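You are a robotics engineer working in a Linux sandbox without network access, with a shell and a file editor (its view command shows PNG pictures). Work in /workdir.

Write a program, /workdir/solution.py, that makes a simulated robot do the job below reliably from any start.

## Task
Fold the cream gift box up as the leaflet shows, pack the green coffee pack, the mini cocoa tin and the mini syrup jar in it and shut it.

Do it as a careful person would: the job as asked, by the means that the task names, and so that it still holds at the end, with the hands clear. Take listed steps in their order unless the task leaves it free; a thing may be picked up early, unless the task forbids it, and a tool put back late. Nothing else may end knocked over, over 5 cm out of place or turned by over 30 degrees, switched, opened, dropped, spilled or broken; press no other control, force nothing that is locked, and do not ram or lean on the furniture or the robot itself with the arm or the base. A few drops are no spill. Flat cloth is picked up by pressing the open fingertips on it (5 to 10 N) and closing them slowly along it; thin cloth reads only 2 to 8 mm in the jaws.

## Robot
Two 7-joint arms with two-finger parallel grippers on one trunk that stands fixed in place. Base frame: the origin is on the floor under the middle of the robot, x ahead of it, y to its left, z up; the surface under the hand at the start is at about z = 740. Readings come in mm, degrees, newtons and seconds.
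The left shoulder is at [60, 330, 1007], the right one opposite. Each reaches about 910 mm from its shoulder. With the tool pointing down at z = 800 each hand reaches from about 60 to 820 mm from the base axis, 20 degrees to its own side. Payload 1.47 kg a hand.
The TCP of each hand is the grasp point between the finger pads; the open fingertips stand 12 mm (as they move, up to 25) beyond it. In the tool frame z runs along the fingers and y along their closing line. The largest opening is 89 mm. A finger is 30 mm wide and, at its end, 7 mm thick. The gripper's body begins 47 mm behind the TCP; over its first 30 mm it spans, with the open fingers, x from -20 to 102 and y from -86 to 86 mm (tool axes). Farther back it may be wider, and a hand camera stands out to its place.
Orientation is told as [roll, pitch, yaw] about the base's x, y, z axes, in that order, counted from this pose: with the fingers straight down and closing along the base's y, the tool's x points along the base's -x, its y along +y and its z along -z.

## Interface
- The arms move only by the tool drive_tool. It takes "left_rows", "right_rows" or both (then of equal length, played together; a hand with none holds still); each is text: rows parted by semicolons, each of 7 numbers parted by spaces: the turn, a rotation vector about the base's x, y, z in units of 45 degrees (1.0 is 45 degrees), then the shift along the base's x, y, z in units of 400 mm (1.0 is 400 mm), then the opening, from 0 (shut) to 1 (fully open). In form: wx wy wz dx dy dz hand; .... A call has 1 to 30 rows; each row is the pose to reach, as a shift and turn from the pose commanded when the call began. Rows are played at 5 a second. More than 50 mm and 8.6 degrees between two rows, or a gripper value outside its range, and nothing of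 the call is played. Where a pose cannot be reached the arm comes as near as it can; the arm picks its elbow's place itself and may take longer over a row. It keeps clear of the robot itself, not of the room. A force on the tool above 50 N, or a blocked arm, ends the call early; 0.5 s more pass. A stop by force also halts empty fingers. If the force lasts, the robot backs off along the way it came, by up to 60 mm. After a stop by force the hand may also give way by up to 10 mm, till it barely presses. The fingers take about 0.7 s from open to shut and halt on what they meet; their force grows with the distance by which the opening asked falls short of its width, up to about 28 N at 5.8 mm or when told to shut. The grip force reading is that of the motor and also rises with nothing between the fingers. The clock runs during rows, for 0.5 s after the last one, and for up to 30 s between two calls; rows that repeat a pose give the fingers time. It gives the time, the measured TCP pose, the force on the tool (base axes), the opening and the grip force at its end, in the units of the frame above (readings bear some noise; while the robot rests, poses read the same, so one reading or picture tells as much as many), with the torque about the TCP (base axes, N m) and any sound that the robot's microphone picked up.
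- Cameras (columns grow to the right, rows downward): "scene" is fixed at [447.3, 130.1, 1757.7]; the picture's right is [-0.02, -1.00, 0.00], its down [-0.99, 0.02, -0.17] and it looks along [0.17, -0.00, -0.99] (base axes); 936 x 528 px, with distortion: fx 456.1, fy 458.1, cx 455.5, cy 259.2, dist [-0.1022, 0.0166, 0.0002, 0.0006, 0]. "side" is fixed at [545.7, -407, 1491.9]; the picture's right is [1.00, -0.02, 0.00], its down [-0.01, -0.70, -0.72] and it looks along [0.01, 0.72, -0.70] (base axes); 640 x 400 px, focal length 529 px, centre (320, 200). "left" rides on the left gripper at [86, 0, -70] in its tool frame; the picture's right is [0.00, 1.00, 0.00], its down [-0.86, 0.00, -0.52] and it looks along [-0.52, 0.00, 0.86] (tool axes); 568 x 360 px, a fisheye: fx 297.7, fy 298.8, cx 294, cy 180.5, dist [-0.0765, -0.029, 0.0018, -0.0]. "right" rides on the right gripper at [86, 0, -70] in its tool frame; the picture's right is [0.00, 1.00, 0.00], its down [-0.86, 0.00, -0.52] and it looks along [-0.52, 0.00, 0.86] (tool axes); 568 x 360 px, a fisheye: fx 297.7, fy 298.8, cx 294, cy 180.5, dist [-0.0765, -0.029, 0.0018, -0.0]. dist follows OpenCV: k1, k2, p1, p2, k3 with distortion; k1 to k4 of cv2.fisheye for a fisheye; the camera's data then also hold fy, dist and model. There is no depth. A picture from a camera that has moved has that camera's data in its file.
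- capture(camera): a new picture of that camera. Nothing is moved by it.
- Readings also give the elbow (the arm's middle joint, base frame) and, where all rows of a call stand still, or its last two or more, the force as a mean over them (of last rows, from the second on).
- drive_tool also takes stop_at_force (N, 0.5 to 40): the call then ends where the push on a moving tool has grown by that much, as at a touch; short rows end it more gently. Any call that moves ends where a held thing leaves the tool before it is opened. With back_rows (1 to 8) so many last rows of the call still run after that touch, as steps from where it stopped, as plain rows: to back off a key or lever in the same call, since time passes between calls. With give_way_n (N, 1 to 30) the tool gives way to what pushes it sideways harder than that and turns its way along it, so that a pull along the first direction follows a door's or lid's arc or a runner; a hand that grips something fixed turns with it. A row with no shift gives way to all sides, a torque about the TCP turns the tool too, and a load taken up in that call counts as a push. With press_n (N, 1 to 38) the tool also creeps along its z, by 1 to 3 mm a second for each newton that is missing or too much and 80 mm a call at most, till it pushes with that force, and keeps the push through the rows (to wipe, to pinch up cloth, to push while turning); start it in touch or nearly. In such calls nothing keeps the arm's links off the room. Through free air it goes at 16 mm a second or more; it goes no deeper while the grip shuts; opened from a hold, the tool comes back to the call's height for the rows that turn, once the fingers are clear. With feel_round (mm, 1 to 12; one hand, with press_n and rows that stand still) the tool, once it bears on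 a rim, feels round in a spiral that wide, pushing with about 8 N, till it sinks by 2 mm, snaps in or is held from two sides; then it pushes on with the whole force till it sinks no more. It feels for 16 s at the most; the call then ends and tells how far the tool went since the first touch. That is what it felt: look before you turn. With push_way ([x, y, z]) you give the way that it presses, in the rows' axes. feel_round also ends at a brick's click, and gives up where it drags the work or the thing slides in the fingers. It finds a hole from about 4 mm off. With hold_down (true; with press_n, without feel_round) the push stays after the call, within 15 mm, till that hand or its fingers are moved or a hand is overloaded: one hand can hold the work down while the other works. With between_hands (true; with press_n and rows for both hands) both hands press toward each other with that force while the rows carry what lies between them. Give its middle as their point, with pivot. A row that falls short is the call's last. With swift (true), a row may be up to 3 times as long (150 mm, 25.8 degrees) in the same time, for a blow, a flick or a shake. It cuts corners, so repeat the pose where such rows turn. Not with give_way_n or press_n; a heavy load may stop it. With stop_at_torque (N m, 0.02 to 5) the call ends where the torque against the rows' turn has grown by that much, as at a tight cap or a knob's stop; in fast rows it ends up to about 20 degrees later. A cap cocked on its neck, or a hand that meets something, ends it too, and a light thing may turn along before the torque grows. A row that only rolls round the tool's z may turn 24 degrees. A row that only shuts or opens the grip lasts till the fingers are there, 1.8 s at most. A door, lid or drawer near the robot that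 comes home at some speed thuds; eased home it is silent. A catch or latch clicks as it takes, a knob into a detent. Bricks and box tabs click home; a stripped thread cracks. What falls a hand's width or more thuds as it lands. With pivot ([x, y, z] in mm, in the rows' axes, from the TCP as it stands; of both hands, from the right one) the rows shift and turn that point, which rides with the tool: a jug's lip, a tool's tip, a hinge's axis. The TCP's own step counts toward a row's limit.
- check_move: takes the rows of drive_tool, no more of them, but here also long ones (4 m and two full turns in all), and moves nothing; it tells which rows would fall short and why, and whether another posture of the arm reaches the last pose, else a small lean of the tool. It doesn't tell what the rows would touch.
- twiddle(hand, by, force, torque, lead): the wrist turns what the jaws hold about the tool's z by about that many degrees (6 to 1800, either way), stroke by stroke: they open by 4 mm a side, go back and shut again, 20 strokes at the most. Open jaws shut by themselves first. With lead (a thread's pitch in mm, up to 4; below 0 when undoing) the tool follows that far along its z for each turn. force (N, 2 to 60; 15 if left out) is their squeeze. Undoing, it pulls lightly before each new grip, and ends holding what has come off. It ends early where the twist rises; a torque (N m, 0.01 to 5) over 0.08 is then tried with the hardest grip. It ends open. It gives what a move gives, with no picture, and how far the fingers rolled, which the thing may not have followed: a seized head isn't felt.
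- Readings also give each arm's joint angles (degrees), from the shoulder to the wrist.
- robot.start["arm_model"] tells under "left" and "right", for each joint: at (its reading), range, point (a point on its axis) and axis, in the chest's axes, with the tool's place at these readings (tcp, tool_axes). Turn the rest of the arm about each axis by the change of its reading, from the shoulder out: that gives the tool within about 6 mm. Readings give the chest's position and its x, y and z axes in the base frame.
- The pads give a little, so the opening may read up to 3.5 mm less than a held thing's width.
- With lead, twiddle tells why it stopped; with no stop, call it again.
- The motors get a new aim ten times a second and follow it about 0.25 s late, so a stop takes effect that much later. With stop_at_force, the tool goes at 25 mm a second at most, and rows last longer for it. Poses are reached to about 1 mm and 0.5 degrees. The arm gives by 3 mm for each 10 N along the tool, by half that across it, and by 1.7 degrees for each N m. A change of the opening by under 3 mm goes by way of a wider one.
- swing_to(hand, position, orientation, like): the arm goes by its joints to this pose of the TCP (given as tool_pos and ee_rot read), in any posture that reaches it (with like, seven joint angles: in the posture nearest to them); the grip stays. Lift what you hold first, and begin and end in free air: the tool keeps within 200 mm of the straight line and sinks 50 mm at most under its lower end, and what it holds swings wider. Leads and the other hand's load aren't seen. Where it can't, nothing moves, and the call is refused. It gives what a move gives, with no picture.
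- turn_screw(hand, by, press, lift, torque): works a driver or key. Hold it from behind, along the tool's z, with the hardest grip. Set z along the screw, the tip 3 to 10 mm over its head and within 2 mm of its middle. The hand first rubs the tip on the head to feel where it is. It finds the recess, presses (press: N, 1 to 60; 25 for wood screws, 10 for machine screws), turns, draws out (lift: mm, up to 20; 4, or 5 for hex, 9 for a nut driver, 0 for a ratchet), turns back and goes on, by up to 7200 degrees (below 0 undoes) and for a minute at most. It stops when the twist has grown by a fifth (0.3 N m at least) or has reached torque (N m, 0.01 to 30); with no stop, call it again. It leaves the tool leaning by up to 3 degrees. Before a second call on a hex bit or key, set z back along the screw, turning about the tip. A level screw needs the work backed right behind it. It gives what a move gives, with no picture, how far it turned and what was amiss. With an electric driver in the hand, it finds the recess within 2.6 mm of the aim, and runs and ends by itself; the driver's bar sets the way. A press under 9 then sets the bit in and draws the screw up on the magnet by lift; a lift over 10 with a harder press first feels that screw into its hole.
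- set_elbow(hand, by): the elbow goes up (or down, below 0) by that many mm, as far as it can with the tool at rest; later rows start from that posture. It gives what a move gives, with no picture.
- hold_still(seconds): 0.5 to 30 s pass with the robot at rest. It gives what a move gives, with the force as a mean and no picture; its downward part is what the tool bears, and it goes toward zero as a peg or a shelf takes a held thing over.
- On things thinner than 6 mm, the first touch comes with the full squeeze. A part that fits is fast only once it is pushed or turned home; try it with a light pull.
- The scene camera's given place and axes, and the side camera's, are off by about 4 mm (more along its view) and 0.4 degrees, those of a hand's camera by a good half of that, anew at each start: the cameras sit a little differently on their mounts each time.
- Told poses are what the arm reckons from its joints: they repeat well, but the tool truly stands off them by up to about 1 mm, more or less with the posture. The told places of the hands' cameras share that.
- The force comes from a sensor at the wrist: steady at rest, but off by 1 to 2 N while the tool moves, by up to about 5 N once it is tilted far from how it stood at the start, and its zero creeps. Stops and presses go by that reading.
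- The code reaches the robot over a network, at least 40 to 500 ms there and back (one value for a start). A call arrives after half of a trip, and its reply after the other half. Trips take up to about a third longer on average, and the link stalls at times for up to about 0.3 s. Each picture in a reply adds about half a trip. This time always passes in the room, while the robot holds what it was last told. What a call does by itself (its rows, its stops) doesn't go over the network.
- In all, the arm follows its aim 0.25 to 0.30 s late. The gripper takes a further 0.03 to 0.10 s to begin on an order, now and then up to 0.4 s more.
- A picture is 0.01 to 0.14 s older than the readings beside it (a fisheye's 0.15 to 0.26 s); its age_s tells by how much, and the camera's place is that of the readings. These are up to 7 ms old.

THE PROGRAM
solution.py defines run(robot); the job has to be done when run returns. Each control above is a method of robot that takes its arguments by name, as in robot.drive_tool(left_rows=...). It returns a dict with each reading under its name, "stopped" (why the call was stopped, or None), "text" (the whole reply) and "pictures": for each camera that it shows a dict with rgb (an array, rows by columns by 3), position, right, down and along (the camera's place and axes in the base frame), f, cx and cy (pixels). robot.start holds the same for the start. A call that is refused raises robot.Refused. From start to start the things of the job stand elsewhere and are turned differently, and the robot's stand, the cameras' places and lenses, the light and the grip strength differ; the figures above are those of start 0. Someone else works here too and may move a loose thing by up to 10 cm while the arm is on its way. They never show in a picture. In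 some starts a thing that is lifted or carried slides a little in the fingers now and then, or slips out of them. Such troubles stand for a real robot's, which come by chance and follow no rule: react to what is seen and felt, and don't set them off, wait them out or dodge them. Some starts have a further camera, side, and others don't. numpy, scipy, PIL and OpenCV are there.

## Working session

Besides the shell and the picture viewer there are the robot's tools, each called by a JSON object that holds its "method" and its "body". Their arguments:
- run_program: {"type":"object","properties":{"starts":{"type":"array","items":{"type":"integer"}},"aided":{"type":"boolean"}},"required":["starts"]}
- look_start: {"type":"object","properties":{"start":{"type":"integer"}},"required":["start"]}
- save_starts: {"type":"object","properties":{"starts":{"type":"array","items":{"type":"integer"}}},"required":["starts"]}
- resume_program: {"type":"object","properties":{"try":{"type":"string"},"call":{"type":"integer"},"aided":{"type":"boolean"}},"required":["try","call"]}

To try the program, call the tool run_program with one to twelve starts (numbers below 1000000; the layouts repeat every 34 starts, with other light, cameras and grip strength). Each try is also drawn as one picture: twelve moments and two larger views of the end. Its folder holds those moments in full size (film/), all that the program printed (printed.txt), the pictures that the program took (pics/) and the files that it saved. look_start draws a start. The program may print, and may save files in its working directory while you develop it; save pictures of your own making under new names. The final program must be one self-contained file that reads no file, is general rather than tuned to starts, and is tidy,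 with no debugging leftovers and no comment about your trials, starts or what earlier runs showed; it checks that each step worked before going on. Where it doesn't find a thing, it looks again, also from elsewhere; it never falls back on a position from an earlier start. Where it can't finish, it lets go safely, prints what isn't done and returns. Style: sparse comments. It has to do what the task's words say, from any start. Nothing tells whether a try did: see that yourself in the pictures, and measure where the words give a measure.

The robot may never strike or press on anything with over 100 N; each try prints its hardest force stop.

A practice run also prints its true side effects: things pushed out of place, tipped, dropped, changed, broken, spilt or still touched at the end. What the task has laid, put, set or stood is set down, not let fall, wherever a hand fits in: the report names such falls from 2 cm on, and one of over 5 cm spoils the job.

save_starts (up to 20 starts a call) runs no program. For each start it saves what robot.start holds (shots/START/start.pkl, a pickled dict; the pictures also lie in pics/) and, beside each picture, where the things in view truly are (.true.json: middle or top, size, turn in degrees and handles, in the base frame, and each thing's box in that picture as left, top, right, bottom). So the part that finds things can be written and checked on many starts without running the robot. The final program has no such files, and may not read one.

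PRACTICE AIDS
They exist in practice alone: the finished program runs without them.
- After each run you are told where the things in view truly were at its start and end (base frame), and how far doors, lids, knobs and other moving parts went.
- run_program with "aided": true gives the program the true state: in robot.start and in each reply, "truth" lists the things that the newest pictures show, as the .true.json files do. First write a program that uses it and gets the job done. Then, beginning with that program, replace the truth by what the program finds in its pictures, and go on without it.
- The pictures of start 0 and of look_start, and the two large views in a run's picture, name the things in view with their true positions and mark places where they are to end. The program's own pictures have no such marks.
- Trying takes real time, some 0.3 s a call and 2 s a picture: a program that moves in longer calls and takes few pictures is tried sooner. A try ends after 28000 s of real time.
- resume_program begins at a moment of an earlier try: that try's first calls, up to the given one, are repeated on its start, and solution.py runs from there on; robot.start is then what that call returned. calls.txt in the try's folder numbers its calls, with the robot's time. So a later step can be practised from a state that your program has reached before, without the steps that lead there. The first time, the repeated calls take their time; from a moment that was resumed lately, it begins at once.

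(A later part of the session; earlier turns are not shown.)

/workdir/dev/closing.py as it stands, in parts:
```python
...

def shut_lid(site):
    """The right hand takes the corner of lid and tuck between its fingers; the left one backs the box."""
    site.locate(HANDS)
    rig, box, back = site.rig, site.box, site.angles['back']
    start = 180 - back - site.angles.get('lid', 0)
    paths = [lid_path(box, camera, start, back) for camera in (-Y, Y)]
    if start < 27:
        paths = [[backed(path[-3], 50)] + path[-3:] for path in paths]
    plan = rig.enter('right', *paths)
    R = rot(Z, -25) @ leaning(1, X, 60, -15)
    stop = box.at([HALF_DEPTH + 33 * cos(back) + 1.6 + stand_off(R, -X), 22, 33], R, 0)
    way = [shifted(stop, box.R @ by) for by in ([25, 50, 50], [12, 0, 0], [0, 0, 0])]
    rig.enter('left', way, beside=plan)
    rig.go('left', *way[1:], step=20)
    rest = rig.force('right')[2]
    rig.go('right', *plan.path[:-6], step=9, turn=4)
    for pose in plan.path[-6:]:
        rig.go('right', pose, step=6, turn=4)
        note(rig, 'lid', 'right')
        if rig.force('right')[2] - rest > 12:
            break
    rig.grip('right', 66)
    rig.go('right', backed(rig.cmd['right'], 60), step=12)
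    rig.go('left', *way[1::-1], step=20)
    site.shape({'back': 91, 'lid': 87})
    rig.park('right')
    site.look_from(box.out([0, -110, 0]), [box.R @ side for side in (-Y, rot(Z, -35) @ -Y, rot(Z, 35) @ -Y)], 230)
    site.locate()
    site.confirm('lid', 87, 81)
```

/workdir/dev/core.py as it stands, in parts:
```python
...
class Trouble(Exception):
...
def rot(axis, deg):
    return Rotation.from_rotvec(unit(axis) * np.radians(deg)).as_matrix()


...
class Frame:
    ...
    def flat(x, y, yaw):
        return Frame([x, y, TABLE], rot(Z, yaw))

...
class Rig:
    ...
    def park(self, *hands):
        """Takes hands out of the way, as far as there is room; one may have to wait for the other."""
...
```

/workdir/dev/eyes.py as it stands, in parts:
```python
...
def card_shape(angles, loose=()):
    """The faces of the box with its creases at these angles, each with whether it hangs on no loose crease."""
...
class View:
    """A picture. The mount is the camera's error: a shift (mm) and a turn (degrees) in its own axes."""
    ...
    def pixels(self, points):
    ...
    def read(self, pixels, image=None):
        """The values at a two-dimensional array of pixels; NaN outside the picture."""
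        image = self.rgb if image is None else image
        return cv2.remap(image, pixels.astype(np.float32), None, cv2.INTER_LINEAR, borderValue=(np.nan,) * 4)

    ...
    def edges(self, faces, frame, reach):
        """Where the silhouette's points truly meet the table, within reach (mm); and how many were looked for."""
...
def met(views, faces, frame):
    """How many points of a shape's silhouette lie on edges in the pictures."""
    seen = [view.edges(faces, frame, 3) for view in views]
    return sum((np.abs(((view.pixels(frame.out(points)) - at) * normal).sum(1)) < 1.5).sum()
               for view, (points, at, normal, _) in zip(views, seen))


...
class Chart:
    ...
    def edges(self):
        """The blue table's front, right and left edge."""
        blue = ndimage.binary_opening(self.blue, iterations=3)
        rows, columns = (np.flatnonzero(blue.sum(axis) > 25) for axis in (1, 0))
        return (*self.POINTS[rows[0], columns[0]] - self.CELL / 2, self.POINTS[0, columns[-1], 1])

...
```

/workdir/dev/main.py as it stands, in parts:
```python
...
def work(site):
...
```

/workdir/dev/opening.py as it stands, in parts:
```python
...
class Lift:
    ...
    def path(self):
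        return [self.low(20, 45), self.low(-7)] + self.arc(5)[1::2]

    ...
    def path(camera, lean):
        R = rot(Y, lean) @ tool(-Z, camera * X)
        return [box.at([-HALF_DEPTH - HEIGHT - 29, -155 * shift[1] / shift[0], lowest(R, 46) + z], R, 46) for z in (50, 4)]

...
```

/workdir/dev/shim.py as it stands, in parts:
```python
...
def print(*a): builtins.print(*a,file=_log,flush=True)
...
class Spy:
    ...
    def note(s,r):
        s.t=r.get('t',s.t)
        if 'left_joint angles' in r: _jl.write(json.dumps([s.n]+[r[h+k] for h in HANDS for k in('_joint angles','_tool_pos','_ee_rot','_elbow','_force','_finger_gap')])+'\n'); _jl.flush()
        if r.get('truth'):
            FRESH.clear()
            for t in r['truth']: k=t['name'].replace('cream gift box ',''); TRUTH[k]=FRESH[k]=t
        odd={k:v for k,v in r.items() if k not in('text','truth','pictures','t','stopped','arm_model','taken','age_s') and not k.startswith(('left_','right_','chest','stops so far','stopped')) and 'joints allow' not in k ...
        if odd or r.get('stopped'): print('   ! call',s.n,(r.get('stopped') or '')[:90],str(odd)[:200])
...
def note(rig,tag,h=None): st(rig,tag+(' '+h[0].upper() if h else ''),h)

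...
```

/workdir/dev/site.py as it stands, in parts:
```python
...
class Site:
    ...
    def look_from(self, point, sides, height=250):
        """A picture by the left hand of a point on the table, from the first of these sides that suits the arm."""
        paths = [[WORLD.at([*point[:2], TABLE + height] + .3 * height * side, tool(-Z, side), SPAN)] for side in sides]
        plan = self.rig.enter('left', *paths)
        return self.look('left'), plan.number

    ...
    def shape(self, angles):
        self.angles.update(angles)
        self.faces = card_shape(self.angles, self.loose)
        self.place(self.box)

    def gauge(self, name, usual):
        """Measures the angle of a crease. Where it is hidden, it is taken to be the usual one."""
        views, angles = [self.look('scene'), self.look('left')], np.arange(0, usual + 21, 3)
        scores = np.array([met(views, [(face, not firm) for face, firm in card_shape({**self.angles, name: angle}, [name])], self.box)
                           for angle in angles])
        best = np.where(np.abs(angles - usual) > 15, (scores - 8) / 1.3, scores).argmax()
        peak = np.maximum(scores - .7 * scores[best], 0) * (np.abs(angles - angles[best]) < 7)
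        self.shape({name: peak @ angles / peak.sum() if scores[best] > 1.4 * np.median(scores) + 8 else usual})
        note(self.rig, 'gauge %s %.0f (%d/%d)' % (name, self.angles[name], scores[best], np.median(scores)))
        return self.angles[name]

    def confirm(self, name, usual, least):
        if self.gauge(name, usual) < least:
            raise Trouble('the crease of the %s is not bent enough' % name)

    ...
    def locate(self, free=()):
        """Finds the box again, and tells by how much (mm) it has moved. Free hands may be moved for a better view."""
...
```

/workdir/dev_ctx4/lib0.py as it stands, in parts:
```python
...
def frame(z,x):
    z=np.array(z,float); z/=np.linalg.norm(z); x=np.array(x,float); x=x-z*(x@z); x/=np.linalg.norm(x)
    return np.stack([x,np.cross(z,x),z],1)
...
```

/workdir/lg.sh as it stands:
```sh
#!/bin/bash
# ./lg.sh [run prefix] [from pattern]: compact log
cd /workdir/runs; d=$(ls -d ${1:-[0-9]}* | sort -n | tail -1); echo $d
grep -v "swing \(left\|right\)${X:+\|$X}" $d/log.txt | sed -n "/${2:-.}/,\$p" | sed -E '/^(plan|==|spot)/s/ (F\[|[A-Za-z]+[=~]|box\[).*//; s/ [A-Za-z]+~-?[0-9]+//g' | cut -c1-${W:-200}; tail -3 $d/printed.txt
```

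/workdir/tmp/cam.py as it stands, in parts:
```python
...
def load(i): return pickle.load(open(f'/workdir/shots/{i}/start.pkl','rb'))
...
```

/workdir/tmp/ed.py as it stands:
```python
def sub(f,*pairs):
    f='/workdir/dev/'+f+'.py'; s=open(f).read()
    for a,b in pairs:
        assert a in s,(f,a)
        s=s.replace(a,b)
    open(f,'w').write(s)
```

{"method": "resume_program", "body": {"try": "052_start8", "call": 361, "aided": true}}

```text
start 8: the program ran to its end; ended at 737 s after 103 calls; force stops 0; side effects: none; picture: runs/053_start8/film.png
truly, at the start (base frame, mm): cream gift box middle [552.0, 104.0, 741.0], turned -81.0 degrees; green coffee pack middle [606.0, 448.0, 756.0], turned 88.0 degrees; cream gift box inside top [556.0, 105.0, 743.0], turned -81.0 degrees; mini cocoa tin middle [523.0, 353.0, 758.0], turned -46.0 degrees; mini syrup jar middle [669.0, 302.0, 760.0], turned 159.0 degrees; cream gift box right front ear middle [494.0, -18.0, 741.0], turned to -0.0 degrees (shut 90.0, open 0.0); cream gift box right wall top middle [574.0, -42.0, 741.0], turned to -0.0 degrees (shut 90.0, open 0.0); cream gift box right outer wall middle [570.0, -14.0, 741.0], turned to -0.0 degrees (shut 90.0, open 0.0); cream gift box right inner wall middle [578.0, -70.0, 741.0], turned to 0.0 degrees (shut 90.0, open 0.0); cream gift box front wall middle [476.0, 93.0, 741.0], turned to 0.0 degrees (shut 90.0, open 0.0); cream gift box right back ear middle [643.0, 4.0, 741.0], turned to 0.0 degrees (shut 90.0, open 0.0); cream gift box back wall middle [628.0, 115.0, 741.0], turned to -0.0 degrees (shut 90.0, open 0.0); cream gift box left inner wall middle [526.0, 278.0, 741.0], turned to 0.0 degrees (shut 90.0, open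 0.0); cream gift box left front ear middle [461.0, 204.0, 741.0], turned to -0.0 degrees (shut 90.0, open 0.0); cream gift box left wall top middle [530.0, 250.0, 741.0], turned to -0.0 degrees (shut 90.0, open 0.0); cream gift box left outer wall middle [534.0, 222.0, 741.0], turned to -0.0 degrees (shut 90.0, open 0.0)
truly, at the end (base frame, mm): cream gift box middle [458.0, 16.0, 741.0], turned -88.0 degrees; green coffee pack middle [462.0, 65.0, 759.0], turned -87.0 degrees; mini cocoa tin middle [483.0, 10.0, 761.0], turned -77.0 degrees; mini syrup jar middle [449.0, -32.0, 763.0], turned 130.0 degrees; cream gift box left wall top middle [454.0, 106.0, 792.0], turned to 91.5 degrees (shut 90.0, open 0.0); cream gift box left outer wall middle [454.0, 110.0, 767.0], turned to 89.4 degrees (shut 90.0, open 0.0); cream gift box left lid wing middle [454.0, 98.0, 773.0], turned to 89.2 degrees (shut 90.0, open 0.0); cream gift box left inner wall middle [454.0, 102.0, 768.0], turned to 87.7 degrees (shut 90.0, open 0.0); cream gift box left back ear middle [483.0, 107.0, 765.0], turned to 89.4 degrees (shut 90.0, open 0.0); cream gift box lid middle [458.0, 16.0, 792.0], turned to 89.5 degrees (shut 90.0, open 0.0); cream gift box tuck flap middle [409.0, 14.0, 769.0], turned to 89.6 degrees (shut 90.0, open 0.0); cream gift box front wall middle [404.0, 14.0, 767.0], turned to 84.3 degrees (shut 90.0, open 0.0); cream gift box right wall top middle [462.0, -74.0, 792.0], turned to 93.4 degrees (shut 90.0, open 0.0); cream gift box right front ear middle [430.0, -75.0, 768.0], turned to 89.4 degrees (shut 90.0, open 0.0); cream gift box right outer wall middle [462.0, -77.0, 767.0], turned to 89.4 degrees (shut 90.0, open 0.0); cream gift box back wall middle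 [509.0, 18.0, 767.0], turned to 91.5 degrees (shut 90.0, open 0.0)
truly, parts that move: cream gift box right front ear turns from 90 (shut) to 0 (open) degrees: -0 at the start, -0 to 93.8 on the way, 89.4 at the end; cream gift box right wall top turns from 90 (shut) to 0 (open) degrees: -0 at the start, -0 to 95 on the way, 93.4 at the end; cream gift box right outer wall turns from 90 (shut) to 0 (open) degrees: -0 at the start, -0 to 90.5 on the way, 89.4 at the end; cream gift box right inner wall turns from 90 (shut) to 0 (open) degrees: 0 at the start, 0 to 108.8 on the way, 85.8 at the end; cream gift box front wall turns from 90 (shut) to 0 (open) degrees: 0 at the start, 0 to 92.4 on the way, 84.3 at the end; cream gift box right back ear turns from 90 (shut) to 0 (open) degrees: 0 at the start, 0 to 93.8 on the way, 89.4 at the end; cream gift box back wall turns from 90 (shut) to 0 (open) degrees: -0 at the start, -0 to 91.5 on the way, 91.5 at the end; cream gift box left inner wall turns from 90 (shut) to 0 (open) degrees: 0 at the start, 0 to 108.9 on the way, 87.7 at the end
```

```bash
cd /workdir; ./lg.sh | sed -E 's/ (Lfe|Lbe|Rfe|Rbe|Lo|Ro|Lt|Rt|Li|Ri)=[0-9]+//g'
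```

```text
053_start8
== shut the lid c361 t574
locate [466.5  15.8] 1.2 share 0.83/0.85 c363 t574 F=85 tuck=54 Lw=89 Rw=90 box[467, 15, 741] 1 t0
plan 0 least 74 L c363 t574
plan 0 least 50 R c364 t579
plan 0 least 21 L c365 t582
sw [1.2 0.8 0.4] R c368 t590 F[0.1 0.5 0.6] gap40.7/0.0 B=85 tuck=53 Lw=89 Rw=90 box[465, 15, 741] 1 t0
sw [1.2 0.5 0.4] R c369 t592 F[0.2 0.5 2. ] gap41.0/0.2 B=85 lid=2 tuck=56 Lw=89 Rw=90 box[465, 15, 741] 1 t0
sw [1.4 0.5 0.7] R c370 t593 F[-0.1  0.1  2.9] gap39.1/0.5 B=85 lid=4 tuck=69 Lw=89 Rw=90 box[465, 15, 741] 1 t0
sw [1.3 0.6 0.9] R c371 t594 F[ 0.2 -0.7  3.8] gap34.6/0.2 B=85 lid=5 tuck=84 Lw=89 Rw=90 box[465, 15, 741] 1 t0
sw [1.2 0.4 0.6] R c372 t595 F[ 0.5 -0.7  4.3] gap29.6/0.0 B=85 lid=12 tuck=93 Lw=89 Rw=90 box[465, 15, 741] 1 t0
sw [1.2 0.6 0.6] R c373 t596 F[ 0.  -0.2  5.5] gap30.8/1.2 B=91 lid=15 tuck=99 Lw=89 Rw=90 box[465, 15, 741] 1 t0
sw [1.2 0.6 0.9] R c374 t598 F[-1.8 -0.9  5.6] gap33.4/1.3 F=84 B=92 lid=25 tuck=102 Lw=89 Rw=90 box[465, 15, 741] 1 t0
sw [1.5 0.7 0.7] R c375 t600 F[-2.   0.2  4.7] gap36.1/1.4 F=84 B=92 lid=36 tuck=101 Lw=89 Rw=90 box[470, 16, 741] 1 t0
sw [3.6 1.  0.5] R c376 t601 F[-3.7  0.4  4.3] gap33.8/2.3 F=84 B=92 lid=46 tuck=105 Lw=89 Rw=90 box[470, 16, 741] 1 t0
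sw [3.8 1.1 0.7] R c377 t602 F[-4.6  0.9  3.8] gap34.6/2.3 F=84 B=92 lid=55 tuck=106 Lw=89 Rw=90 box[470, 16, 741] 1 t0
lid R c378 t604 F[-4.6  0.9  3.6] gap33.8/1.5 F=84 B=92 lid=61 tuck=105 Lw=89 Rw=90 box[471, 16, 741] 1 t0
lid R c379 t605 F[-4.8  0.5  2.6] gap36.5/1.5 F=84 B=92 lid=67 tuck=101 Lw=89 Rw=90 box[470, 16, 741] 1 t0
lid R c380 t607 F[0.9 0.6 2.6] gap42.6/5.1 F=84 B=92 lid=67 tuck=103 Lw=89 Rw=90 box[468, 16, 741] 1 t0
lid R c381 t608 F[1.6 0.8 3.9] gap60.8/2.2 F=84 B=92 lid=68 tuck=98 Lw=89 Rw=90 box[460, 16, 741] 2 t0
lid R c382 t609 F[1.  1.2 3.4] gap60.8/2.3 F=84 B=92 lid=78 tuck=96 Lw=89 Rw=90 box[460, 16, 741] 2 t0
lid R c383 t610 F[-0.9  0.4  2.5] gap60.4/0.6 F=84 B=92 lid=89 tuck=90 Lw=89 box[460, 16, 741] 2 t0
plan 1 least 15 R c386 t615
plan 0 least 56 L c387 t620
locate [459.   16.5] 2.2 share 0.99/0.99 c391 t623 F=84 B=92 lid=89 tuck=90 Rw=90 box[460, 16, 741] 2 t0
gauge lid 6 (84/42) c393 t623 F=84 B=92 lid=89 tuck=90 Rw=90 box[460, 16, 741] 2 t0
Trouble in the step "shut the lid": the crease of the lid is not bent enough
plan 0 least 64 L c393 t623
== shut the lid c394 t628
locate [459.4  16.5] 2.3 share 0.98/0.98 c396 t628 F=84 lid=89 tuck=90 Lw=89 box[460, 16, 741] 2 t0
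plan 0 least 40 swing R c396 t628
plan 0 least 31 L c399 t635
sw [1.  0.3 0.4] R c402 t643 F[-0.2  0.7  0.3] gap41.0/0.0 F=84 B=92 lid=89 tuck=90 Lw=89 box[458, 16, 741] 2 t0
sw [ 1.   0.6 -0.1] R c403 t645 F[0.  0.5 0.5] gap41.0/0.1 F=84 B=92 lid=89 tuck=90 Lw=89 box[458, 16, 741] 2 t0
sw [1.  0.6 0.1] R c404 t646 F[0.  0.5 0.5] gap39.1/0.0 F=84 B=92 lid=89 tuck=90 Lw=89 box[458, 16, 741] 2 t0
sw [1.1 0.7 0.2] R c405 t648 F[0.1 0.5 0.5] gap35.0/0.1 F=84 B=92 lid=89 tuck=90 Lw=89 box[458, 16, 741] 2 t0
sw [1.3 0.5 0.4] R c406 t649 F[0.1 0.8 0.6] gap31.5/0.0 F=84 B=92 lid=89 tuck=90 Lw=89 box[458, 16, 741] 2 t0
sw [1.3 0.6 0.3] R c407 t650 F[0.  0.5 0.4] gap33.4/0.0 F=84 B=92 lid=89 tuck=90 Lw=89 box[458, 16, 741] 2 t0
sw [0.9 0.4 0.2] R c408 t652 F[-0.3  0.5  0.4] gap36.1/0.1 F=84 B=92 lid=89 tuck=90 Lw=89 box[458, 16, 741] 2 t0
sw [1.1 0.2 0.3] R c409 t653 F[-0.3  0.4  0.3] gap33.4/0.1 F=84 B=92 lid=89 tuck=90 Lw=89 box[458, 16, 741] 2 t0
sw [0.9 0.6 0.6] R c410 t654 F[-1.   0.9  0.2] gap33.4/0.0 F=84 B=92 lid=89 tuck=90 Lw=89 box[458, 16, 741] 2 t0
lid R c411 t655 F[-0.6  0.3  0.5] gap33.4/0.0 F=84 B=92 lid=89 tuck=90 Lw=89 box[458, 16, 741] 2 t0
lid R c412 t657 F[-1.1  0.7  0.4] gap35.7/0.0 F=84 B=92 lid=89 tuck=90 Lw=89 box[458, 16, 741] 2 t0
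lid R c413 t658 F[-1.2  0.6  0.3] gap40.7/0.1 F=84 B=92 lid=89 tuck=90 Lw=89 box[458, 16, 741] 2 t0
lid R c414 t659 F[-1.   0.6  0.3] gap60.0/0.0 F=84 B=92 lid=89 tuck=90 Lw=89 box[458, 16, 741] 2 t0
lid R c415 t660 F[-0.9  0.7  0.2] gap60.0/0.1 F=84 B=92 lid=89 tuck=90 Lw=89 box[458, 16, 741] 2 t0
lid R c416 t661 F[-1.1  0.7  0.3] gap60.0/0.1 F=84 B=92 lid=89 tuck=90 Lw=89 box[458, 16, 741] 2 t0
plan 2 least 16 R c419 t666
plan 0 least 63 L c420 t671
locate [457.8  16.2] 2.6 share 0.99/1.00 c424 t675 F=84 B=92 lid=89 tuck=90 Rw=90 box[458, 16, 741] 2 t0
gauge lid 6 (89/51) c426 t675 F=84 B=92 lid=89 tuck=90 Rw=90 box[458, 16, 741] 2 t0
Trouble in the step "shut the lid": the crease of the lid is not bent enough
plan 0 least 52 swing L c426 t675
== shut the lid c429 t683
locate [458.   16.2] 2.6 share 0.99/0.99 c431 t683 F=84 lid=89 tuck=90 Lw=89 box[458, 16, 741] 2 t0
plan 0 least 40 swing R c431 t683
plan 0 least 31 L c434 t690
sw [1.4 0.5 0.4] R c437 t697 F[0.  0.5 0.3] gap41.4/0.1 F=84 B=92 lid=89 tuck=90 Lw=89 box[458, 16, 741] 2 t0
sw [1.3 0.8 0.5] R c438 t699 F[-0.4  0.3  0.3] gap41.4/0.0 F=84 B=92 lid=89 tuck=90 Lw=89 box[458, 16, 741] 2 t0
sw [1.2 0.8 0.5] R c439 t701 F[-0.2  0.3  0.5] gap39.9/0.1 F=84 B=92 lid=89 tuck=90 Lw=89 box[458, 16, 741] 2 t0
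sw [1.1 0.6 0.5] R c440 t702 F[0.  0.2 0.5] gap35.3/0.1 F=84 B=92 lid=89 tuck=90 Lw=89 box[458, 16, 741] 2 t0
sw [1.1 0.5 0.7] R c441 t703 F[-0.2  0.4  0.3] gap30.8/0.0 F=84 B=92 lid=89 tuck=90 Lw=89 box[458, 16, 741] 2 t0
sw [1.4 0.4 0.7] R c442 t704 F[-0.2  0.4  0.3] gap33.1/0.1 F=84 B=92 lid=89 tuck=90 Lw=89 box[458, 16, 741] 2 t0
sw [1.3 0.3 0.5] R c443 t706 F[-0.1  0.3  0.4] gap36.1/0.2 F=84 B=92 lid=89 tuck=90 Lw=89 box[458, 16, 741] 2 t0
sw [0.8 0.5 0.6] R c444 t707 F[-0.7  0.6  0.2] gap34.6/0.1 F=84 B=92 lid=89 tuck=90 Lw=89 box[458, 16, 741] 2 t0
sw [0.8 0.3 0.3] R c445 t709 F[-0.8  0.4  0.3] gap33.4/0.1 F=84 B=92 lid=89 tuck=90 Lw=89 box[458, 16, 741] 2 t0
lid R c446 t710 F[-1.2  0.1 -0.2] gap33.4/0.1 F=84 B=92 lid=89 tuck=90 Lw=89 box[458, 16, 741] 2 t0
lid R c447 t711 F[-1.3  0.4  0.2] gap36.1/0.1 F=84 B=92 lid=89 tuck=90 Lw=89 box[458, 16, 741] 2 t0
lid R c448 t712 F[-1.2  0.7  0.3] gap40.7/0.1 F=84 B=92 lid=89 tuck=90 Lw=89 box[458, 16, 741] 2 t0
lid R c449 t714 F[-1.   0.6  0.2] gap60.4/0.1 F=84 B=92 lid=89 tuck=90 Lw=89 box[458, 16, 741] 2 t0
lid R c450 t715 F[-1.   0.7  0.3] gap60.4/0.1 F=84 B=92 lid=89 tuck=90 Lw=89 box[458, 16, 741] 2 t0
lid R c451 t716 F[-1.4  0.6  1. ] gap60.4/0.6 F=84 B=92 lid=90 tuck=90 Lw=89 box[458, 16, 741] 2 t0
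plan 2 least 18 R c454 t720
plan 0 least 63 L c455 t726
locate [457.3  16.4] 2.8 share 0.98/0.98 c459 t730 F=84 B=92 lid=90 tuck=90 Rw=90 box[458, 16, 741] 2 t0
gauge lid 6 (76/38) c461 t730 F=84 B=92 lid=90 tuck=90 Rw=90 box[458, 16, 741] 2 t0
Trouble in the step "shut the lid": the crease of the lid is not bent enough
plan 0 least 49 swing L c461 t730
Not done: shut the lid
```

```bash
cd /workdir; ls runs/053_start8/pics | tail -24 | tr '\n' ' '; ls runs/052_start8/pics | tail -30 | tr '\n' ' '; cat > tmp/lidchk.py <<'P'
import sys,json,pickle,cv2,numpy as np,os
src=''.join(open('/workdir/dev/%s.py'%f).read() for f in('core','eyes')); exec(src)
np.set_printoptions(precision=2,suppress=True,linewidth=220)
def pic(p):
    d=json.load(open(p+'.json')); d={k:(np.array(v) if isinstance(v,list) else v) for k,v in d.items()}; d['rgb']=cv2.imread(p+'.png')[...,::-1]; return d
run,state,name=sys.argv[1:4]; x,y,yaw=map(float,sys.argv[4:7])
d=pickle.load(open('/workdir/runs/%s/state_%s.pkl'%(run,state),'rb'))
v=View(pic('/workdir/runs/%s/pics/%s'%(run,name)),np.array(d['mounts'][name.split('_')[1]]))
box=Frame.flat(x,y,yaw)
out=[]
for a in range(90,-1,-6):
    f=card_shape({**d['angles'],'back':91 if a>20 else 85,'lid':a,'tuck':92 if a>62 else 56})
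    p,at,n,tot=v.edges(f,box,3); m=(np.abs(((v.pixels(box.out(p))-at)*n).sum(1))<1.5).sum(); out.append('%d:%d/%d'%(a,m,tot))
print(' '.join(out))
P
```

```text
473_left.json 473_left.png 474_scene.json 474_scene.png 475_left.json 475_left.png 476_scene.json 476_scene.png 477_left.json 477_left.png 481_scene.json 481_scene.png 482_left.json 482_left.png 509_left.json 509_left.png 510_scene.json 510_scene.png 511_left.json 511_left.png 512_scene.json 512_scene.png 513_left.json 513_left.png 327_left.json 327_left.png 344_scene.json 344_scene.png 345_left.json 345_left.png 361_scene.json 361_scene.png 362_left.json 362_left.png 378_left.json 378_left.png 379_scene.json 379_scene.png 380_left.json 380_left.png 381_scene.json 381_scene.png 382_left.json 382_left.png 401_left.json 401_left.png 402_scene.json 402_scene.png 403_left.json 403_left.png 404_scene.json 404_scene.png 405_left.json 405_left.png 
```

```bash
cd /workdir; ls runs/053_start8/pics | grep png | tr '\n' ' '; echo; for p in 513_left 512_scene; do python3 tmp/lidchk.py 053_start8 361 $p 457.3 16.4 2.8; done; for p in 405_left 404_scene; do python3 tmp/lidchk.py 052_start8 361 $p 466.6 15.2 1.5; done; cd runs; python3 - <<'P'
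import cv2,numpy as np
a=cv2.imread('053_start8/pics/513_left.png'); b=cv2.imread('052_start8/pics/405_left.png')
cv2.imwrite('/workdir/tmp/a.png',np.hstack([a,b]))
P
```

```text
410_left.png 411_scene.png 412_left.png 439_left.png 440_scene.png 441_left.png 442_scene.png 443_left.png 445_scene.png 446_left.png 473_left.png 474_scene.png 475_left.png 476_scene.png 477_left.png 481_scene.png 482_left.png 509_left.png 510_scene.png 511_left.png 512_scene.png 513_left.png 
90:140/142 84:149/151 78:138/154 72:133/149 66:142/169 60:108/170 54:108/170 48:114/176 42:118/175 36:118/176 30:121/180 24:136/203 18:89/203 12:94/186 6:103/214 0:103/213
90:165/168 84:164/167 78:168/171 72:190/193 66:175/178 60:132/179 54:135/192 48:133/196 42:132/187 36:157/192 30:158/196 24:157/192 18:111/199 12:112/233 6:114/222 0:116/226
90:134/190 84:134/195 78:134/195 72:137/199 66:130/201 60:125/199 54:126/206 48:125/208 42:120/208 36:123/213 30:127/189 24:130/202 18:136/210 12:140/202 6:144/218 0:192/227
90:64/158 84:64/157 78:64/160 72:71/173 66:70/176 60:59/177 54:64/179 48:66/176 42:55/178 36:59/180 30:60/186 24:60/176 18:68/202 12:72/208 6:78/212 0:141/206
```

View /workdir/tmp/a.png

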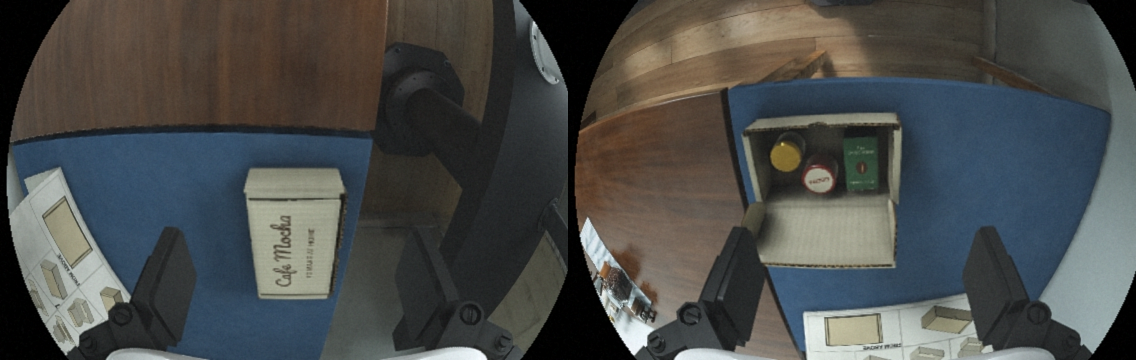

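```bash
cd /workdir; python3 - <<'P'
import sys; sys.path.insert(0,'tmp')
from ed import sub
sub('eyes',('''    """How many points of a shape's silhouette lie on edges in the pictures."""
    seen = [view.edges(faces, frame, 3) for view in views]
    return sum((np.abs(((view.pixels(frame.out(points)) - at) * normal).sum(1)) < 1.5).sum()
               for view, (points, at, normal, _) in zip(views, seen))
''','''    """How many points of a shape's silhouette lie on edges in the pictures, and how many it has."""
    seen = [view.edges(faces, frame, 3) for view in views]
    return sum((np.abs(((view.pixels(frame.out(points)) - at) * normal).sum(1)) < 1.5).sum()
               for view, (points, at, normal, _) in zip(views, seen)), sum(k[3] for k in seen)
'''))
sub('site',("""        scores = np.array([met(views, [(face, not firm) for face, firm in card_shape({**self.angles, name: angle}, [name])], self.box)
                           for angle in angles])
""","""        shapes = [card_shape({**self.angles, name: angle}, [name]) for angle in angles]
        scores = np.array([met(views, [(face, not firm) for face, firm in faces], self.box)[0] for faces in shapes])
"""))
sub('closing',("""    site.shape({'back': 91, 'lid': 87})
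    rig.park('right')
    site.look_from(box.out([0, -110, 0]), [box.R @ side for side in (-Y, rot(Z, -35) @ -Y, rot(Z, 35) @ -Y)], 230)
    site.locate()
    site.confirm('lid', 87, 81)
""","""    if gauge_lid(site) < 82:
        raise Trouble('the lid did not stay shut')
"""),
("def shut_lid(site):",'''def gauge_lid(site):
    """Finds the lid's angle from the whole outline of the box, seen from its right side."""
    site.rig.park('right')
    site.shape({'back': 91, 'lid': 88})
    sides = [site.box.R @ rot(Z, angle) @ -Y for angle in (0, -35, 35)]
    view, _ = site.look_from(site.box.out([0, -110, 0]), sides, 230)
    site.locate()
    options = [{'lid': lid, 'tuck': 92 if lid > 62 else 56} for lid in range(88, -1, -4)]
    shares = [np.divide(*met([view], card_shape({**site.angles, **option}), site.box)) for option in options]
    site.shape(options[np.argmax(shares - .004 * np.arange(len(options)))])
    note(site.rig, 'lid angle %d %s' % (site.angles['lid'], np.array(shares[:8]) * 100))
    return site.angles['lid']


def shut_lid(site):'''))
P
cat dev/opening.py
```

```text
def lowest(R, gap):
    """How far the lowest fingertip corner lies below the tip's middle."""
    return -min((R @ [x, y, 0])[2] for x in (-15, 15) for y in (-gap / 2 - 6, gap / 2 + 6))


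def leaning(side, camera, lean, toward=0.):
    """The hand leaning out to one side of the box, and toward its front."""
    return rot(Y, -toward) @ rot(X, -side * lean) @ tool(-Z, camera)


def pin_path(box, x, y, R):
    pin = box.at([x, y, CARD + 4 + lowest(R, 0)], R, 0)
    return [backed(pin, 60), pin]


class Lift:
    """Gets the fingers' narrow sides under the edge of the front wall, which lies flat, and raises it.

    One finger drags the edge up by friction; the other stays low and then takes it over."""
    GAP = 26

    def __init__(self, box, y, camera, lean):
        self.edge, self.camera, self.lean, self.level = box.sub([-HALF_DEPTH - HEIGHT, y, 0]), camera, lean, 0.

    def pose(self, finger, x, z=0., lean=0., yaw=0., roll=0.):
        R = rot(Y, -lean) @ rot(Z, yaw) @ rot(X, roll) @ tool(-Z, self.camera * X)
        y = finger * (self.GAP / 2 + 3)
        corner = tip(self.GAP, 15 * self.camera, -y * self.camera)
        floor = lowest(R, self.GAP) + (R @ (corner - tip(self.GAP)))[2]
        return self.edge.at([x, y, self.level + max(z, floor)], R, self.GAP, corner)

    def low(self, x, z=0.):
        return self.pose(1, x, z, yaw=-4, roll=-.7)

    def swap(self, x):
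        return [self.pose(1, x + .5 * k / 3, yaw=-4, roll=7.5 * k / 3) for k in (1, 2, 3)] + [
            self.pose(1, x + .5, roll=7.5), self.pose(-1, x + .5, yaw=6, roll=7.5)]

    def arc(self, x):
        path = []
        for a in (7, 10, 14, 19, 25, 32, 40, 50, 60, 70, 80):
            lean = np.interp(a, [4, 25, 60, 90], [0, self.lean, self.lean, 10])
            under, fade = np.interp(a, [10, 30, 60], [3, 5, 12]), max(0, 1 - a / 40)
            path.append(self.pose(-1, x * (.4 + .6 * fade) + HEIGHT * (1 - cos(a)) + under * sin(lean),
                                  HEIGHT * sin(a) - under * cos(lean), lean, 6 * fade, 7.5 * fade))
        over = [self.pose(-1, HEIGHT + 2 - 38 * cos(a), 38 * sin(a), 10) for a in (95, 110, 123, 110, 90, 70, 50)]
        return path + over + [self.pose(-1, 5, 42, 12), self.pose(-1, -15, 70, 15)]

    def path(self):
        return [self.low(20, 45), self.low(-7)] + self.arc(5)[1::2]

    def sound(self, rig, h):
        """Takes the table's level from the top of the card, since the edge may overhang the table."""
        rig.go(h, self.low(20, 45), self.low(20, CARD + 3), step=25)
        start = rig.cmd[h][0][2]
        touch = rig.feel(h, -Z, 1.5, 7, .8)
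        if touch is None:
            raise Trouble('the front wall was not felt')
        self.level = 3 - start + rig.cmd[h][0][2] + touch / 3 + .4
        note(rig, 'level %.1f' % self.level, h)

    def run(self, rig, h, push):
        rig.go(h, self.low(20, 8), self.low(-7, 8), self.low(-7, 3), self.low(-7), step=12)
        rest = rig.force(h)
        for x in np.arange(-1, 20, 1.5):
            rig.go(h, self.low(x), step=2.5)
            f = self.edge.R.T @ (rig.force(h) - rest)
            if -f[0] - .4 * max(f[2], 0) > push:
                note(rig, 'edge at %.1f' % x, h)
                rig.go(h, *self.swap(x), turn=3)
                rig.go(h, *self.arc(x + .5), step=9, turn=5)
                return True
        rig.go(h, self.low(x, 45))
        return False


def plan_lift(site):
    """Which hand lifts the front wall and how, and how the other pins the base meanwhile."""
    rig, box, best = site.rig, site.box, None
    hands = sorted(HANDS, key=lambda h: -SIDE[h] * (-box.R[1, 0] - .3))
    for h, lean, camera in itertools.product(hands, (25, 14), (-1, 1)):
        away = box.R.T @ (SIDE[OTHER[h]] * Y - .4 * X)
        y = -36 if away[1] > 0 else 36
        lift = Lift(box, y, camera, lean)
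        if site.clearance(lift.edge.out([[-20, -12, 0], [-20, 12, 0]])).min() < 22:
            lift = Lift(box, -y, camera, lean)
        plan = rig.choose(h, [lift.path()])
        if plan.least < (best[0] if best else 0):
            continue
        ways = sorted((-90, -60, -30, 0, 30, 60, 90), key=lambda a: -(rot(Z, a) @ X) @ away)
        pins = [pin_path(box, 10, 10 * sin(a), rot(Z, a) @ rot(Y, 35) @ tool(-Z, side)) for a in ways[:4] for side in (X, -Y, Y)]
        pin = rig.choose(OTHER[h], pins, plan)
        least = min(plan.least, pin.least) - (lean < 25) * 8
        if not best or least > best[0]:
            best = least, h, lift, plan, pin.path
        if least > 18:
            break
    return best if best and best[0] > 4 else None


def draw_nearer(site):
    """Pushes a blank whose front wall faces away, and is out of reach, toward the robot by that wall's edge."""
    rig, box = site.rig, site.box

    def free(shift):
        return site.clearance(box.out(OUTLINE + shift)).min() > 10 and box.out(shift + 55 * X)[0] > site.edges[0] + 60

    shifts = [shift for a in (0, -16, 16) for shift in itertools.takewhile(free, np.outer(range(30, 161, 10), rot(Z, a) @ X))]
    if not shifts:
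        raise Trouble('neither hand can get at the front wall')
    shift = min(shifts, key=lambda shift: box.out(shift)[0] + abs(shift[1]))

    def path(camera, lean):
        R = rot(Y, lean) @ tool(-Z, camera * X)
        return [box.at([-HALF_DEPTH - HEIGHT - 29, -155 * shift[1] / shift[0], lowest(R, 46) + z], R, 46) for z in (50, 4)]

    options = [(h, rig.choose(h, [path(camera, lean) for lean in (10, 20) for camera in (1, -1)])) for h in HANDS]
    h, plan = max(options, key=lambda option: option[1].score)
    rig.go(h, *rig.follow(h, plan).path, step=25)
    touch = rig.feel(h, -Z, 1.5, 9, .8)
    if touch is None:
        raise Trouble('the table was not felt')
    rig.move(h, Z * (touch / 3 + .3))
    rig.move(h, box.R @ (shift + 14 * X), step=10)
    rig.move(h, box.R @ [-10, 0, 60])
    site.place(box.sub(shift))
    rig.park(h)


def raise_front(site):
    rig = site.rig
    site.loose.add('front')
    site.shape({})
    for attempt in range(6):
        choice = plan_lift(site)
        if not choice:
            draw_nearer(site)
            site.locate(HANDS)
            continue
        _, h, lift, plan, pin = choice
        other = OTHER[h]
        rig.follow(h, plan)
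        rig.enter(other, pin, beside=plan)
        done, box = False, site.box
        if site.locate() < 15:
            rig.go(other, pin[-1], step=25)
            rig.press(other, 30)
            if site.locate() < 15:
                lift.edge = site.box.sub(box.into(lift.edge.o))
                lift.sound(rig, h)
                done = lift.run(rig, h, 7) or lift.run(rig, h, 5)
                note(rig, 'lifted', h)
            rig.go(other, pin[-1], shifted(pin[-1], 10 * Z), step=6)
            rig.go(other, pin[0])
        rig.park(other, h)
        site.locate(HANDS)
        if done:
            return site.confirm('front', 54, 30)
    raise Trouble('the front wall could not be raised')


SLOPES = 60, 75, 90
OUTLINE = np.concatenate([ring(face, 30)[0] for face, sure in card_shape({}, ['front'])[::2] if sure])


def home_of(site):
    """Where the box is folded: near the table's front right corner, square to the robot."""
    front, right, _ = site.edges
    spots = [Frame.flat(x, right + y, 0) for x in np.arange(front + 55, front + 200, 10) for y in (135, 120, 105)]
    reach = np.r_[OUTLINE, [[u, 235, 0] for u in (-75, -20, 35, 95)]]
    return max(spots, key=lambda spot: 4 * min(site.clearance(spot.out(reach)).min(), 25) + .5 * spot.o[1]
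               - abs(spot.o[0] - 470))


def route(site, goal, turn):
    """Frames along which the blank slides clear of other things to a goal, and the least clearance on the way."""
    start, cell, turns = site.box, 14., max(1, round(abs(turn) / 5))
    front, right, _ = site.edges
    outlines = [OUTLINE @ rot(Z, goal.yaw - turn * k / turns).T for k in range(turns + 1)]
    scale = np.array([cell, cell, 2.5 * abs(turn) / turns])

    @functools.cache
    def room(node):
        middle = goal.o + [cell * node[0], cell * node[1], 0]
        return min(site.clearance(middle + outlines[node[2]]).min(), middle[0] - front - 20, middle[1] - right - 20)

    first = (*np.round((start.o - goal.o)[:2] / cell).astype(int), turns)
    heap, came = [(0, 0, first, None)], {}
    while (0, 0, 0) not in came:
        _, cost, node, before = heapq.heappop(heap)
        if node in came:
            continue
        came[node] = before
        for step in itertools.product((-1, 0, 1), (-1, 0, 1), (0, -1)):
            to = tuple(a + b for a, b in zip(node, step))
            if to not in came and to[2] >= 0:
                total = cost + np.linalg.norm(scale * step) + .15 * np.clip(25 - room(to), 0, 40) ** 2
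                heapq.heappush(heap, (total + 1.3 * np.linalg.norm(scale * to), total, to, node))
    nodes = [(0, 0, 0)]
    while came[nodes[-1]]:
        nodes.append(came[nodes[-1]])
    smooth = ndimage.uniform_filter1d(np.array(nodes[::-1], float), 3, axis=0)[2:-1:2]
    frames = [Frame.flat(*goal.o[:2] + cell * node[:2], goal.yaw - turn * node[2] / turns) for node in smooth]
    return frames + [goal], min(map(room, nodes[:max(len(nodes) - 3, 1)]))


def front_grip(box, y, camera, gap=0., lean=0.):
    """Fingers astride the front wall where it stands upright."""
    R = leaning(camera, camera * Y, lean)
    return box.at([-HALF_DEPTH, y, CARD / 2 + 13 + lowest(R, 0)], R, gap)


def front_catch(box, y, camera, rest, slope):
    """Fingers at a slope close on the front wall. They follow its edge, which would jam on a pad."""
    R = rot(Y, slope - 90) @ tool(-Z, camera * Y)

    def astride(wall, play):
        across = 38 * np.tan(np.radians(slope - wall))
        gap = abs(across) + CARD + play
        u, v, w = [-HALF_DEPTH - HEIGHT * cos(wall), y, CARD / 2 + HEIGHT * sin(wall)] + rot(Y, slope - 90) @ [across / 2, 0, -38]
        return box.at([u, v, max(w, 6 + lowest(R, gap) - 4 * cos(slope))], R, gap)

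    return [backed(astride(rest, 18), 65), astride(rest, 18), *[astride(wall, 6) for wall in np.linspace(rest, slope, 4)]]


def leaned(box, grip, angle):
    """The hand that holds the front wall, with that wall at an angle."""
    return turned(grip, box.out([-HALF_DEPTH, 0, CARD / 2]), box.R @ Y, angle - 90)


def tipped(box, grip, angle):
    """The hand that holds the front wall, with the base raised about its back edge."""
    return shifted(grip, box.R @ [1 - cos(angle), 0, sin(angle)] * 2 * HALF_DEPTH)


def plan_carry(site, home):
    """A hand, its grip and the frames through which it takes the blank: all the way home if it can."""
    rig, box = site.rig, site.box
    turn = wrap(home.yaw - box.yaw)
    routes = [route(site, home, t) for t in [turn] + [turn - 360 * np.sign(turn)] * int(abs(turn) > 140)]
    routes.sort(key=lambda found: -min(found[1], 15))
    options = []
    for part in (1, .6, .3):
        for (frames, room), (h, y, camera) in itertools.product(routes, (
                ('right', -60, -1), ('right', 60, 1), ('left', 60, 1), ('left', -60, -1), ('right', -60, 1), ('left', 60, -1))):
            frames = frames[:max(1, round(part * len(frames)))]
            path = [front_grip(frame, y, camera) for frame in [box] + frames]
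            last = (h, y, camera) == ('right', -60, -1) and frames[-1] is home
            if last:
                grip = path[-1]
                path += [*[tipped(home, grip, a) for a in (45, 90, 45)], grip, leaned(home, grip, 45), grip]
            elif len(routes[0][0]) < 3:
                continue
            plan = rig.choose(h, [front_catch(box, y, camera, site.angles['front'], slope) + path for slope in SLOPES], enough=15)
            options.append((min(plan.least, 15) + min(room, 10) + 10 * part + 3 * last, h, y, camera, frames, plan, last))
            if plan.least > 15 and room > 5:
                return options[-1][1:]
    return max(options, key=lambda option: option[0])[1:]


def bring_home(site):
    """Takes the box by its front wall to where it is folded. The right hand ends holding that wall upright."""
    rig = site.rig
    for attempt in range(8):
        site.locate(HANDS)
        site.confirm('front', 54, 30)
        site.spot_items(site.look('scene'))
        h, y, camera, frames, plan, last = plan_carry(site, home_of(site))
        rig.follow(h, plan)
        if site.locate() > 8:
            continue
        catch = front_catch(site.box, y, camera, site.angles['front'], SLOPES[plan.number])
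        rig.go(h, catch[1], step=25, touch=15)
        rig.go(h, *catch[2:], step=8, turn=5)
        rig.take(h, 'front wall', 1.2, 5)
        rig.go(h, *[front_grip(frame, y, camera) for frame in [site.box] + frames], step=15, turn=5)
        rig.bear(h, 2)
        site.place(frames[-1])
        site.shape({'front': 90})
        if last:
            site.look_from(site.box.out([60, 150, 0]), [X, rot(Z, 45) @ X, Y, -Y], 200)
            if site.locate() < 20:
                return
        rig.held.pop(h)
        rig.go(h, *front_catch(site.box, y, camera, 54, 90)[::-1], step=8)
        rig.park(h)
    raise Trouble('the box could not be brought to a place for folding')
```

```bash
cd /workdir; cat tmp/mock.py
```

```text
import sys,pickle,time,io,traceback; sys.path.insert(0,'/workdir/tmp')
from sim import *
import solution as S
L=pickle.load(open('/workdir/tmp/layouts.pkl','rb'))
L[23]['leaflet']=(815,196,5); L[25]['leaflet']=(820,130,0)
THR=int(os.environ.get('THR',5))
def mock(i,verbose=False,until=None):
    l=L[i]; start=pickle.load(open(f'/workdir/shots/{i}/start.pkl','rb')); out=[]; cur=['']; worst={}
    def note(rig,tag,h=None):
        if tag.startswith('=='): cur[0]=tag[3:]
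        if tag.startswith('plan'):
            v=int(tag.split()[3]); worst[cur[0]]=min(worst.get(cur[0],99),v)
        if verbose and (not until or until==cur[0]): print(tag,h or '','t%.0f'%rig.robot.t)
    S.note=note; S.print=lambda *a: out.append(' '.join(map(str,a))) if not verbose else print(*a)
    def survey(s):
        s.edges=l['edges']; s.rig.wall=l['edges'][2]; s.rig.park('right'); s.rig.leaflet=Frame.flat(*l['leaflet']); s.box=Frame.flat(*l['box'])
        sides=[-X,-Y,X,Y]
        for _ in range(2):
            v,k=s.look_from(s.box.out([50,0,0]),sides); sides=[sides[k-2],sides[k-1],sides[k-3]] if len(sides)==4 else sides
        s.shape({})
        for it,p in zip(s.items,l['items']): it.frame=Frame.flat(p[0],p[1],p[2]+90)
    T=S.Site
    T.survey=survey; T.look=lambda s,c:None; T.locate=lambda s,free=():0.; T.spot_items=lambda s,v:None; T.spot=lambda s,i,v:True; T.gauge=lambda s,n,a:(s.shape({n:a}),a)[1]
    def feel(s,h,way,force,far,step): s.move(h,way*(22 if far==32 else 21 if far==30 else -8 if far==14 else 3)); return force
    def take(s,h,what,a,b): s.grip(h,0); s.held[h]=what,-1
    S.Rig.feel=feel; S.Rig.take=take; S.Rig.press=S.Rig.bear=lambda *a:None
    def lrun(s,rig,h,push): rig.go(h,s.low(20,8),s.low(-7),s.low(5),*s.swap(5),*s.arc(5)); return True
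    S.Lift.run=lrun
    if not hasattr(S,'_sd'): S._sd=S.set_down
    def sd(site,put,width):
        h=site.rig.held['left'][0]; S._sd(site,put,width); it=[k for k in site.items if k.name==h][0]
        if np.linalg.norm((put[0]-site.box.o)[:2])>130:
            p=put[0]+put[1]@tip(put[2]); a=np.degrees(np.arctan2(-put[1][1,0],-put[1][0,0])); it.frame=Frame.flat(p[0],p[1],a+(90 if width>60 else 0)); out.append('relay '+h)
    S.set_down=sd
    if not hasattr(S,'_ch'): S._ch=S.Rig.choose
    def choose(s,h,paths,*a,**k):
        p=S._ch(s,h,paths,*a,**k)
        if verbose and p.least<THR and (not until or until==cur[0]): print('LOW',h,p.least,p.number,len(paths)); explain(s,h,p.path+list(k.get('later',[])))
        return p
    S.Rig.choose=choose
    m=Mock(start); site=S.Site(S.Rig(m)); t0=time.time()
    for name,step in S.steps_for(site):
        note(site.rig,'== '+name)
        try: step()
        except S.Trouble as e:
            out.append('FAIL %s: %s'%(name,e))
            if 'seat' in name and 'did not' in str(e): out.pop(); continue
            break
        if name==until: break
    return site,'%2d home %s t%.0f cpu%.0f low %s %s'%(i,site.box.o[:2].round(),m.t,time.time()-t0,{k:v for k,v in worst.items() if v<12},out)
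if __name__=='__main__':
    if sys.argv[1]=='v': print(mock(int(sys.argv[2]),True,*sys.argv[3:])[1])
    else:
        import multiprocessing as mp
        def f(i): return mock(i)[1]
        with mp.Pool(2) as p:
            for r in p.imap(f,range(34) if sys.argv[1]=='all' else map(int,sys.argv[1:])): print(r,flush=True)
```

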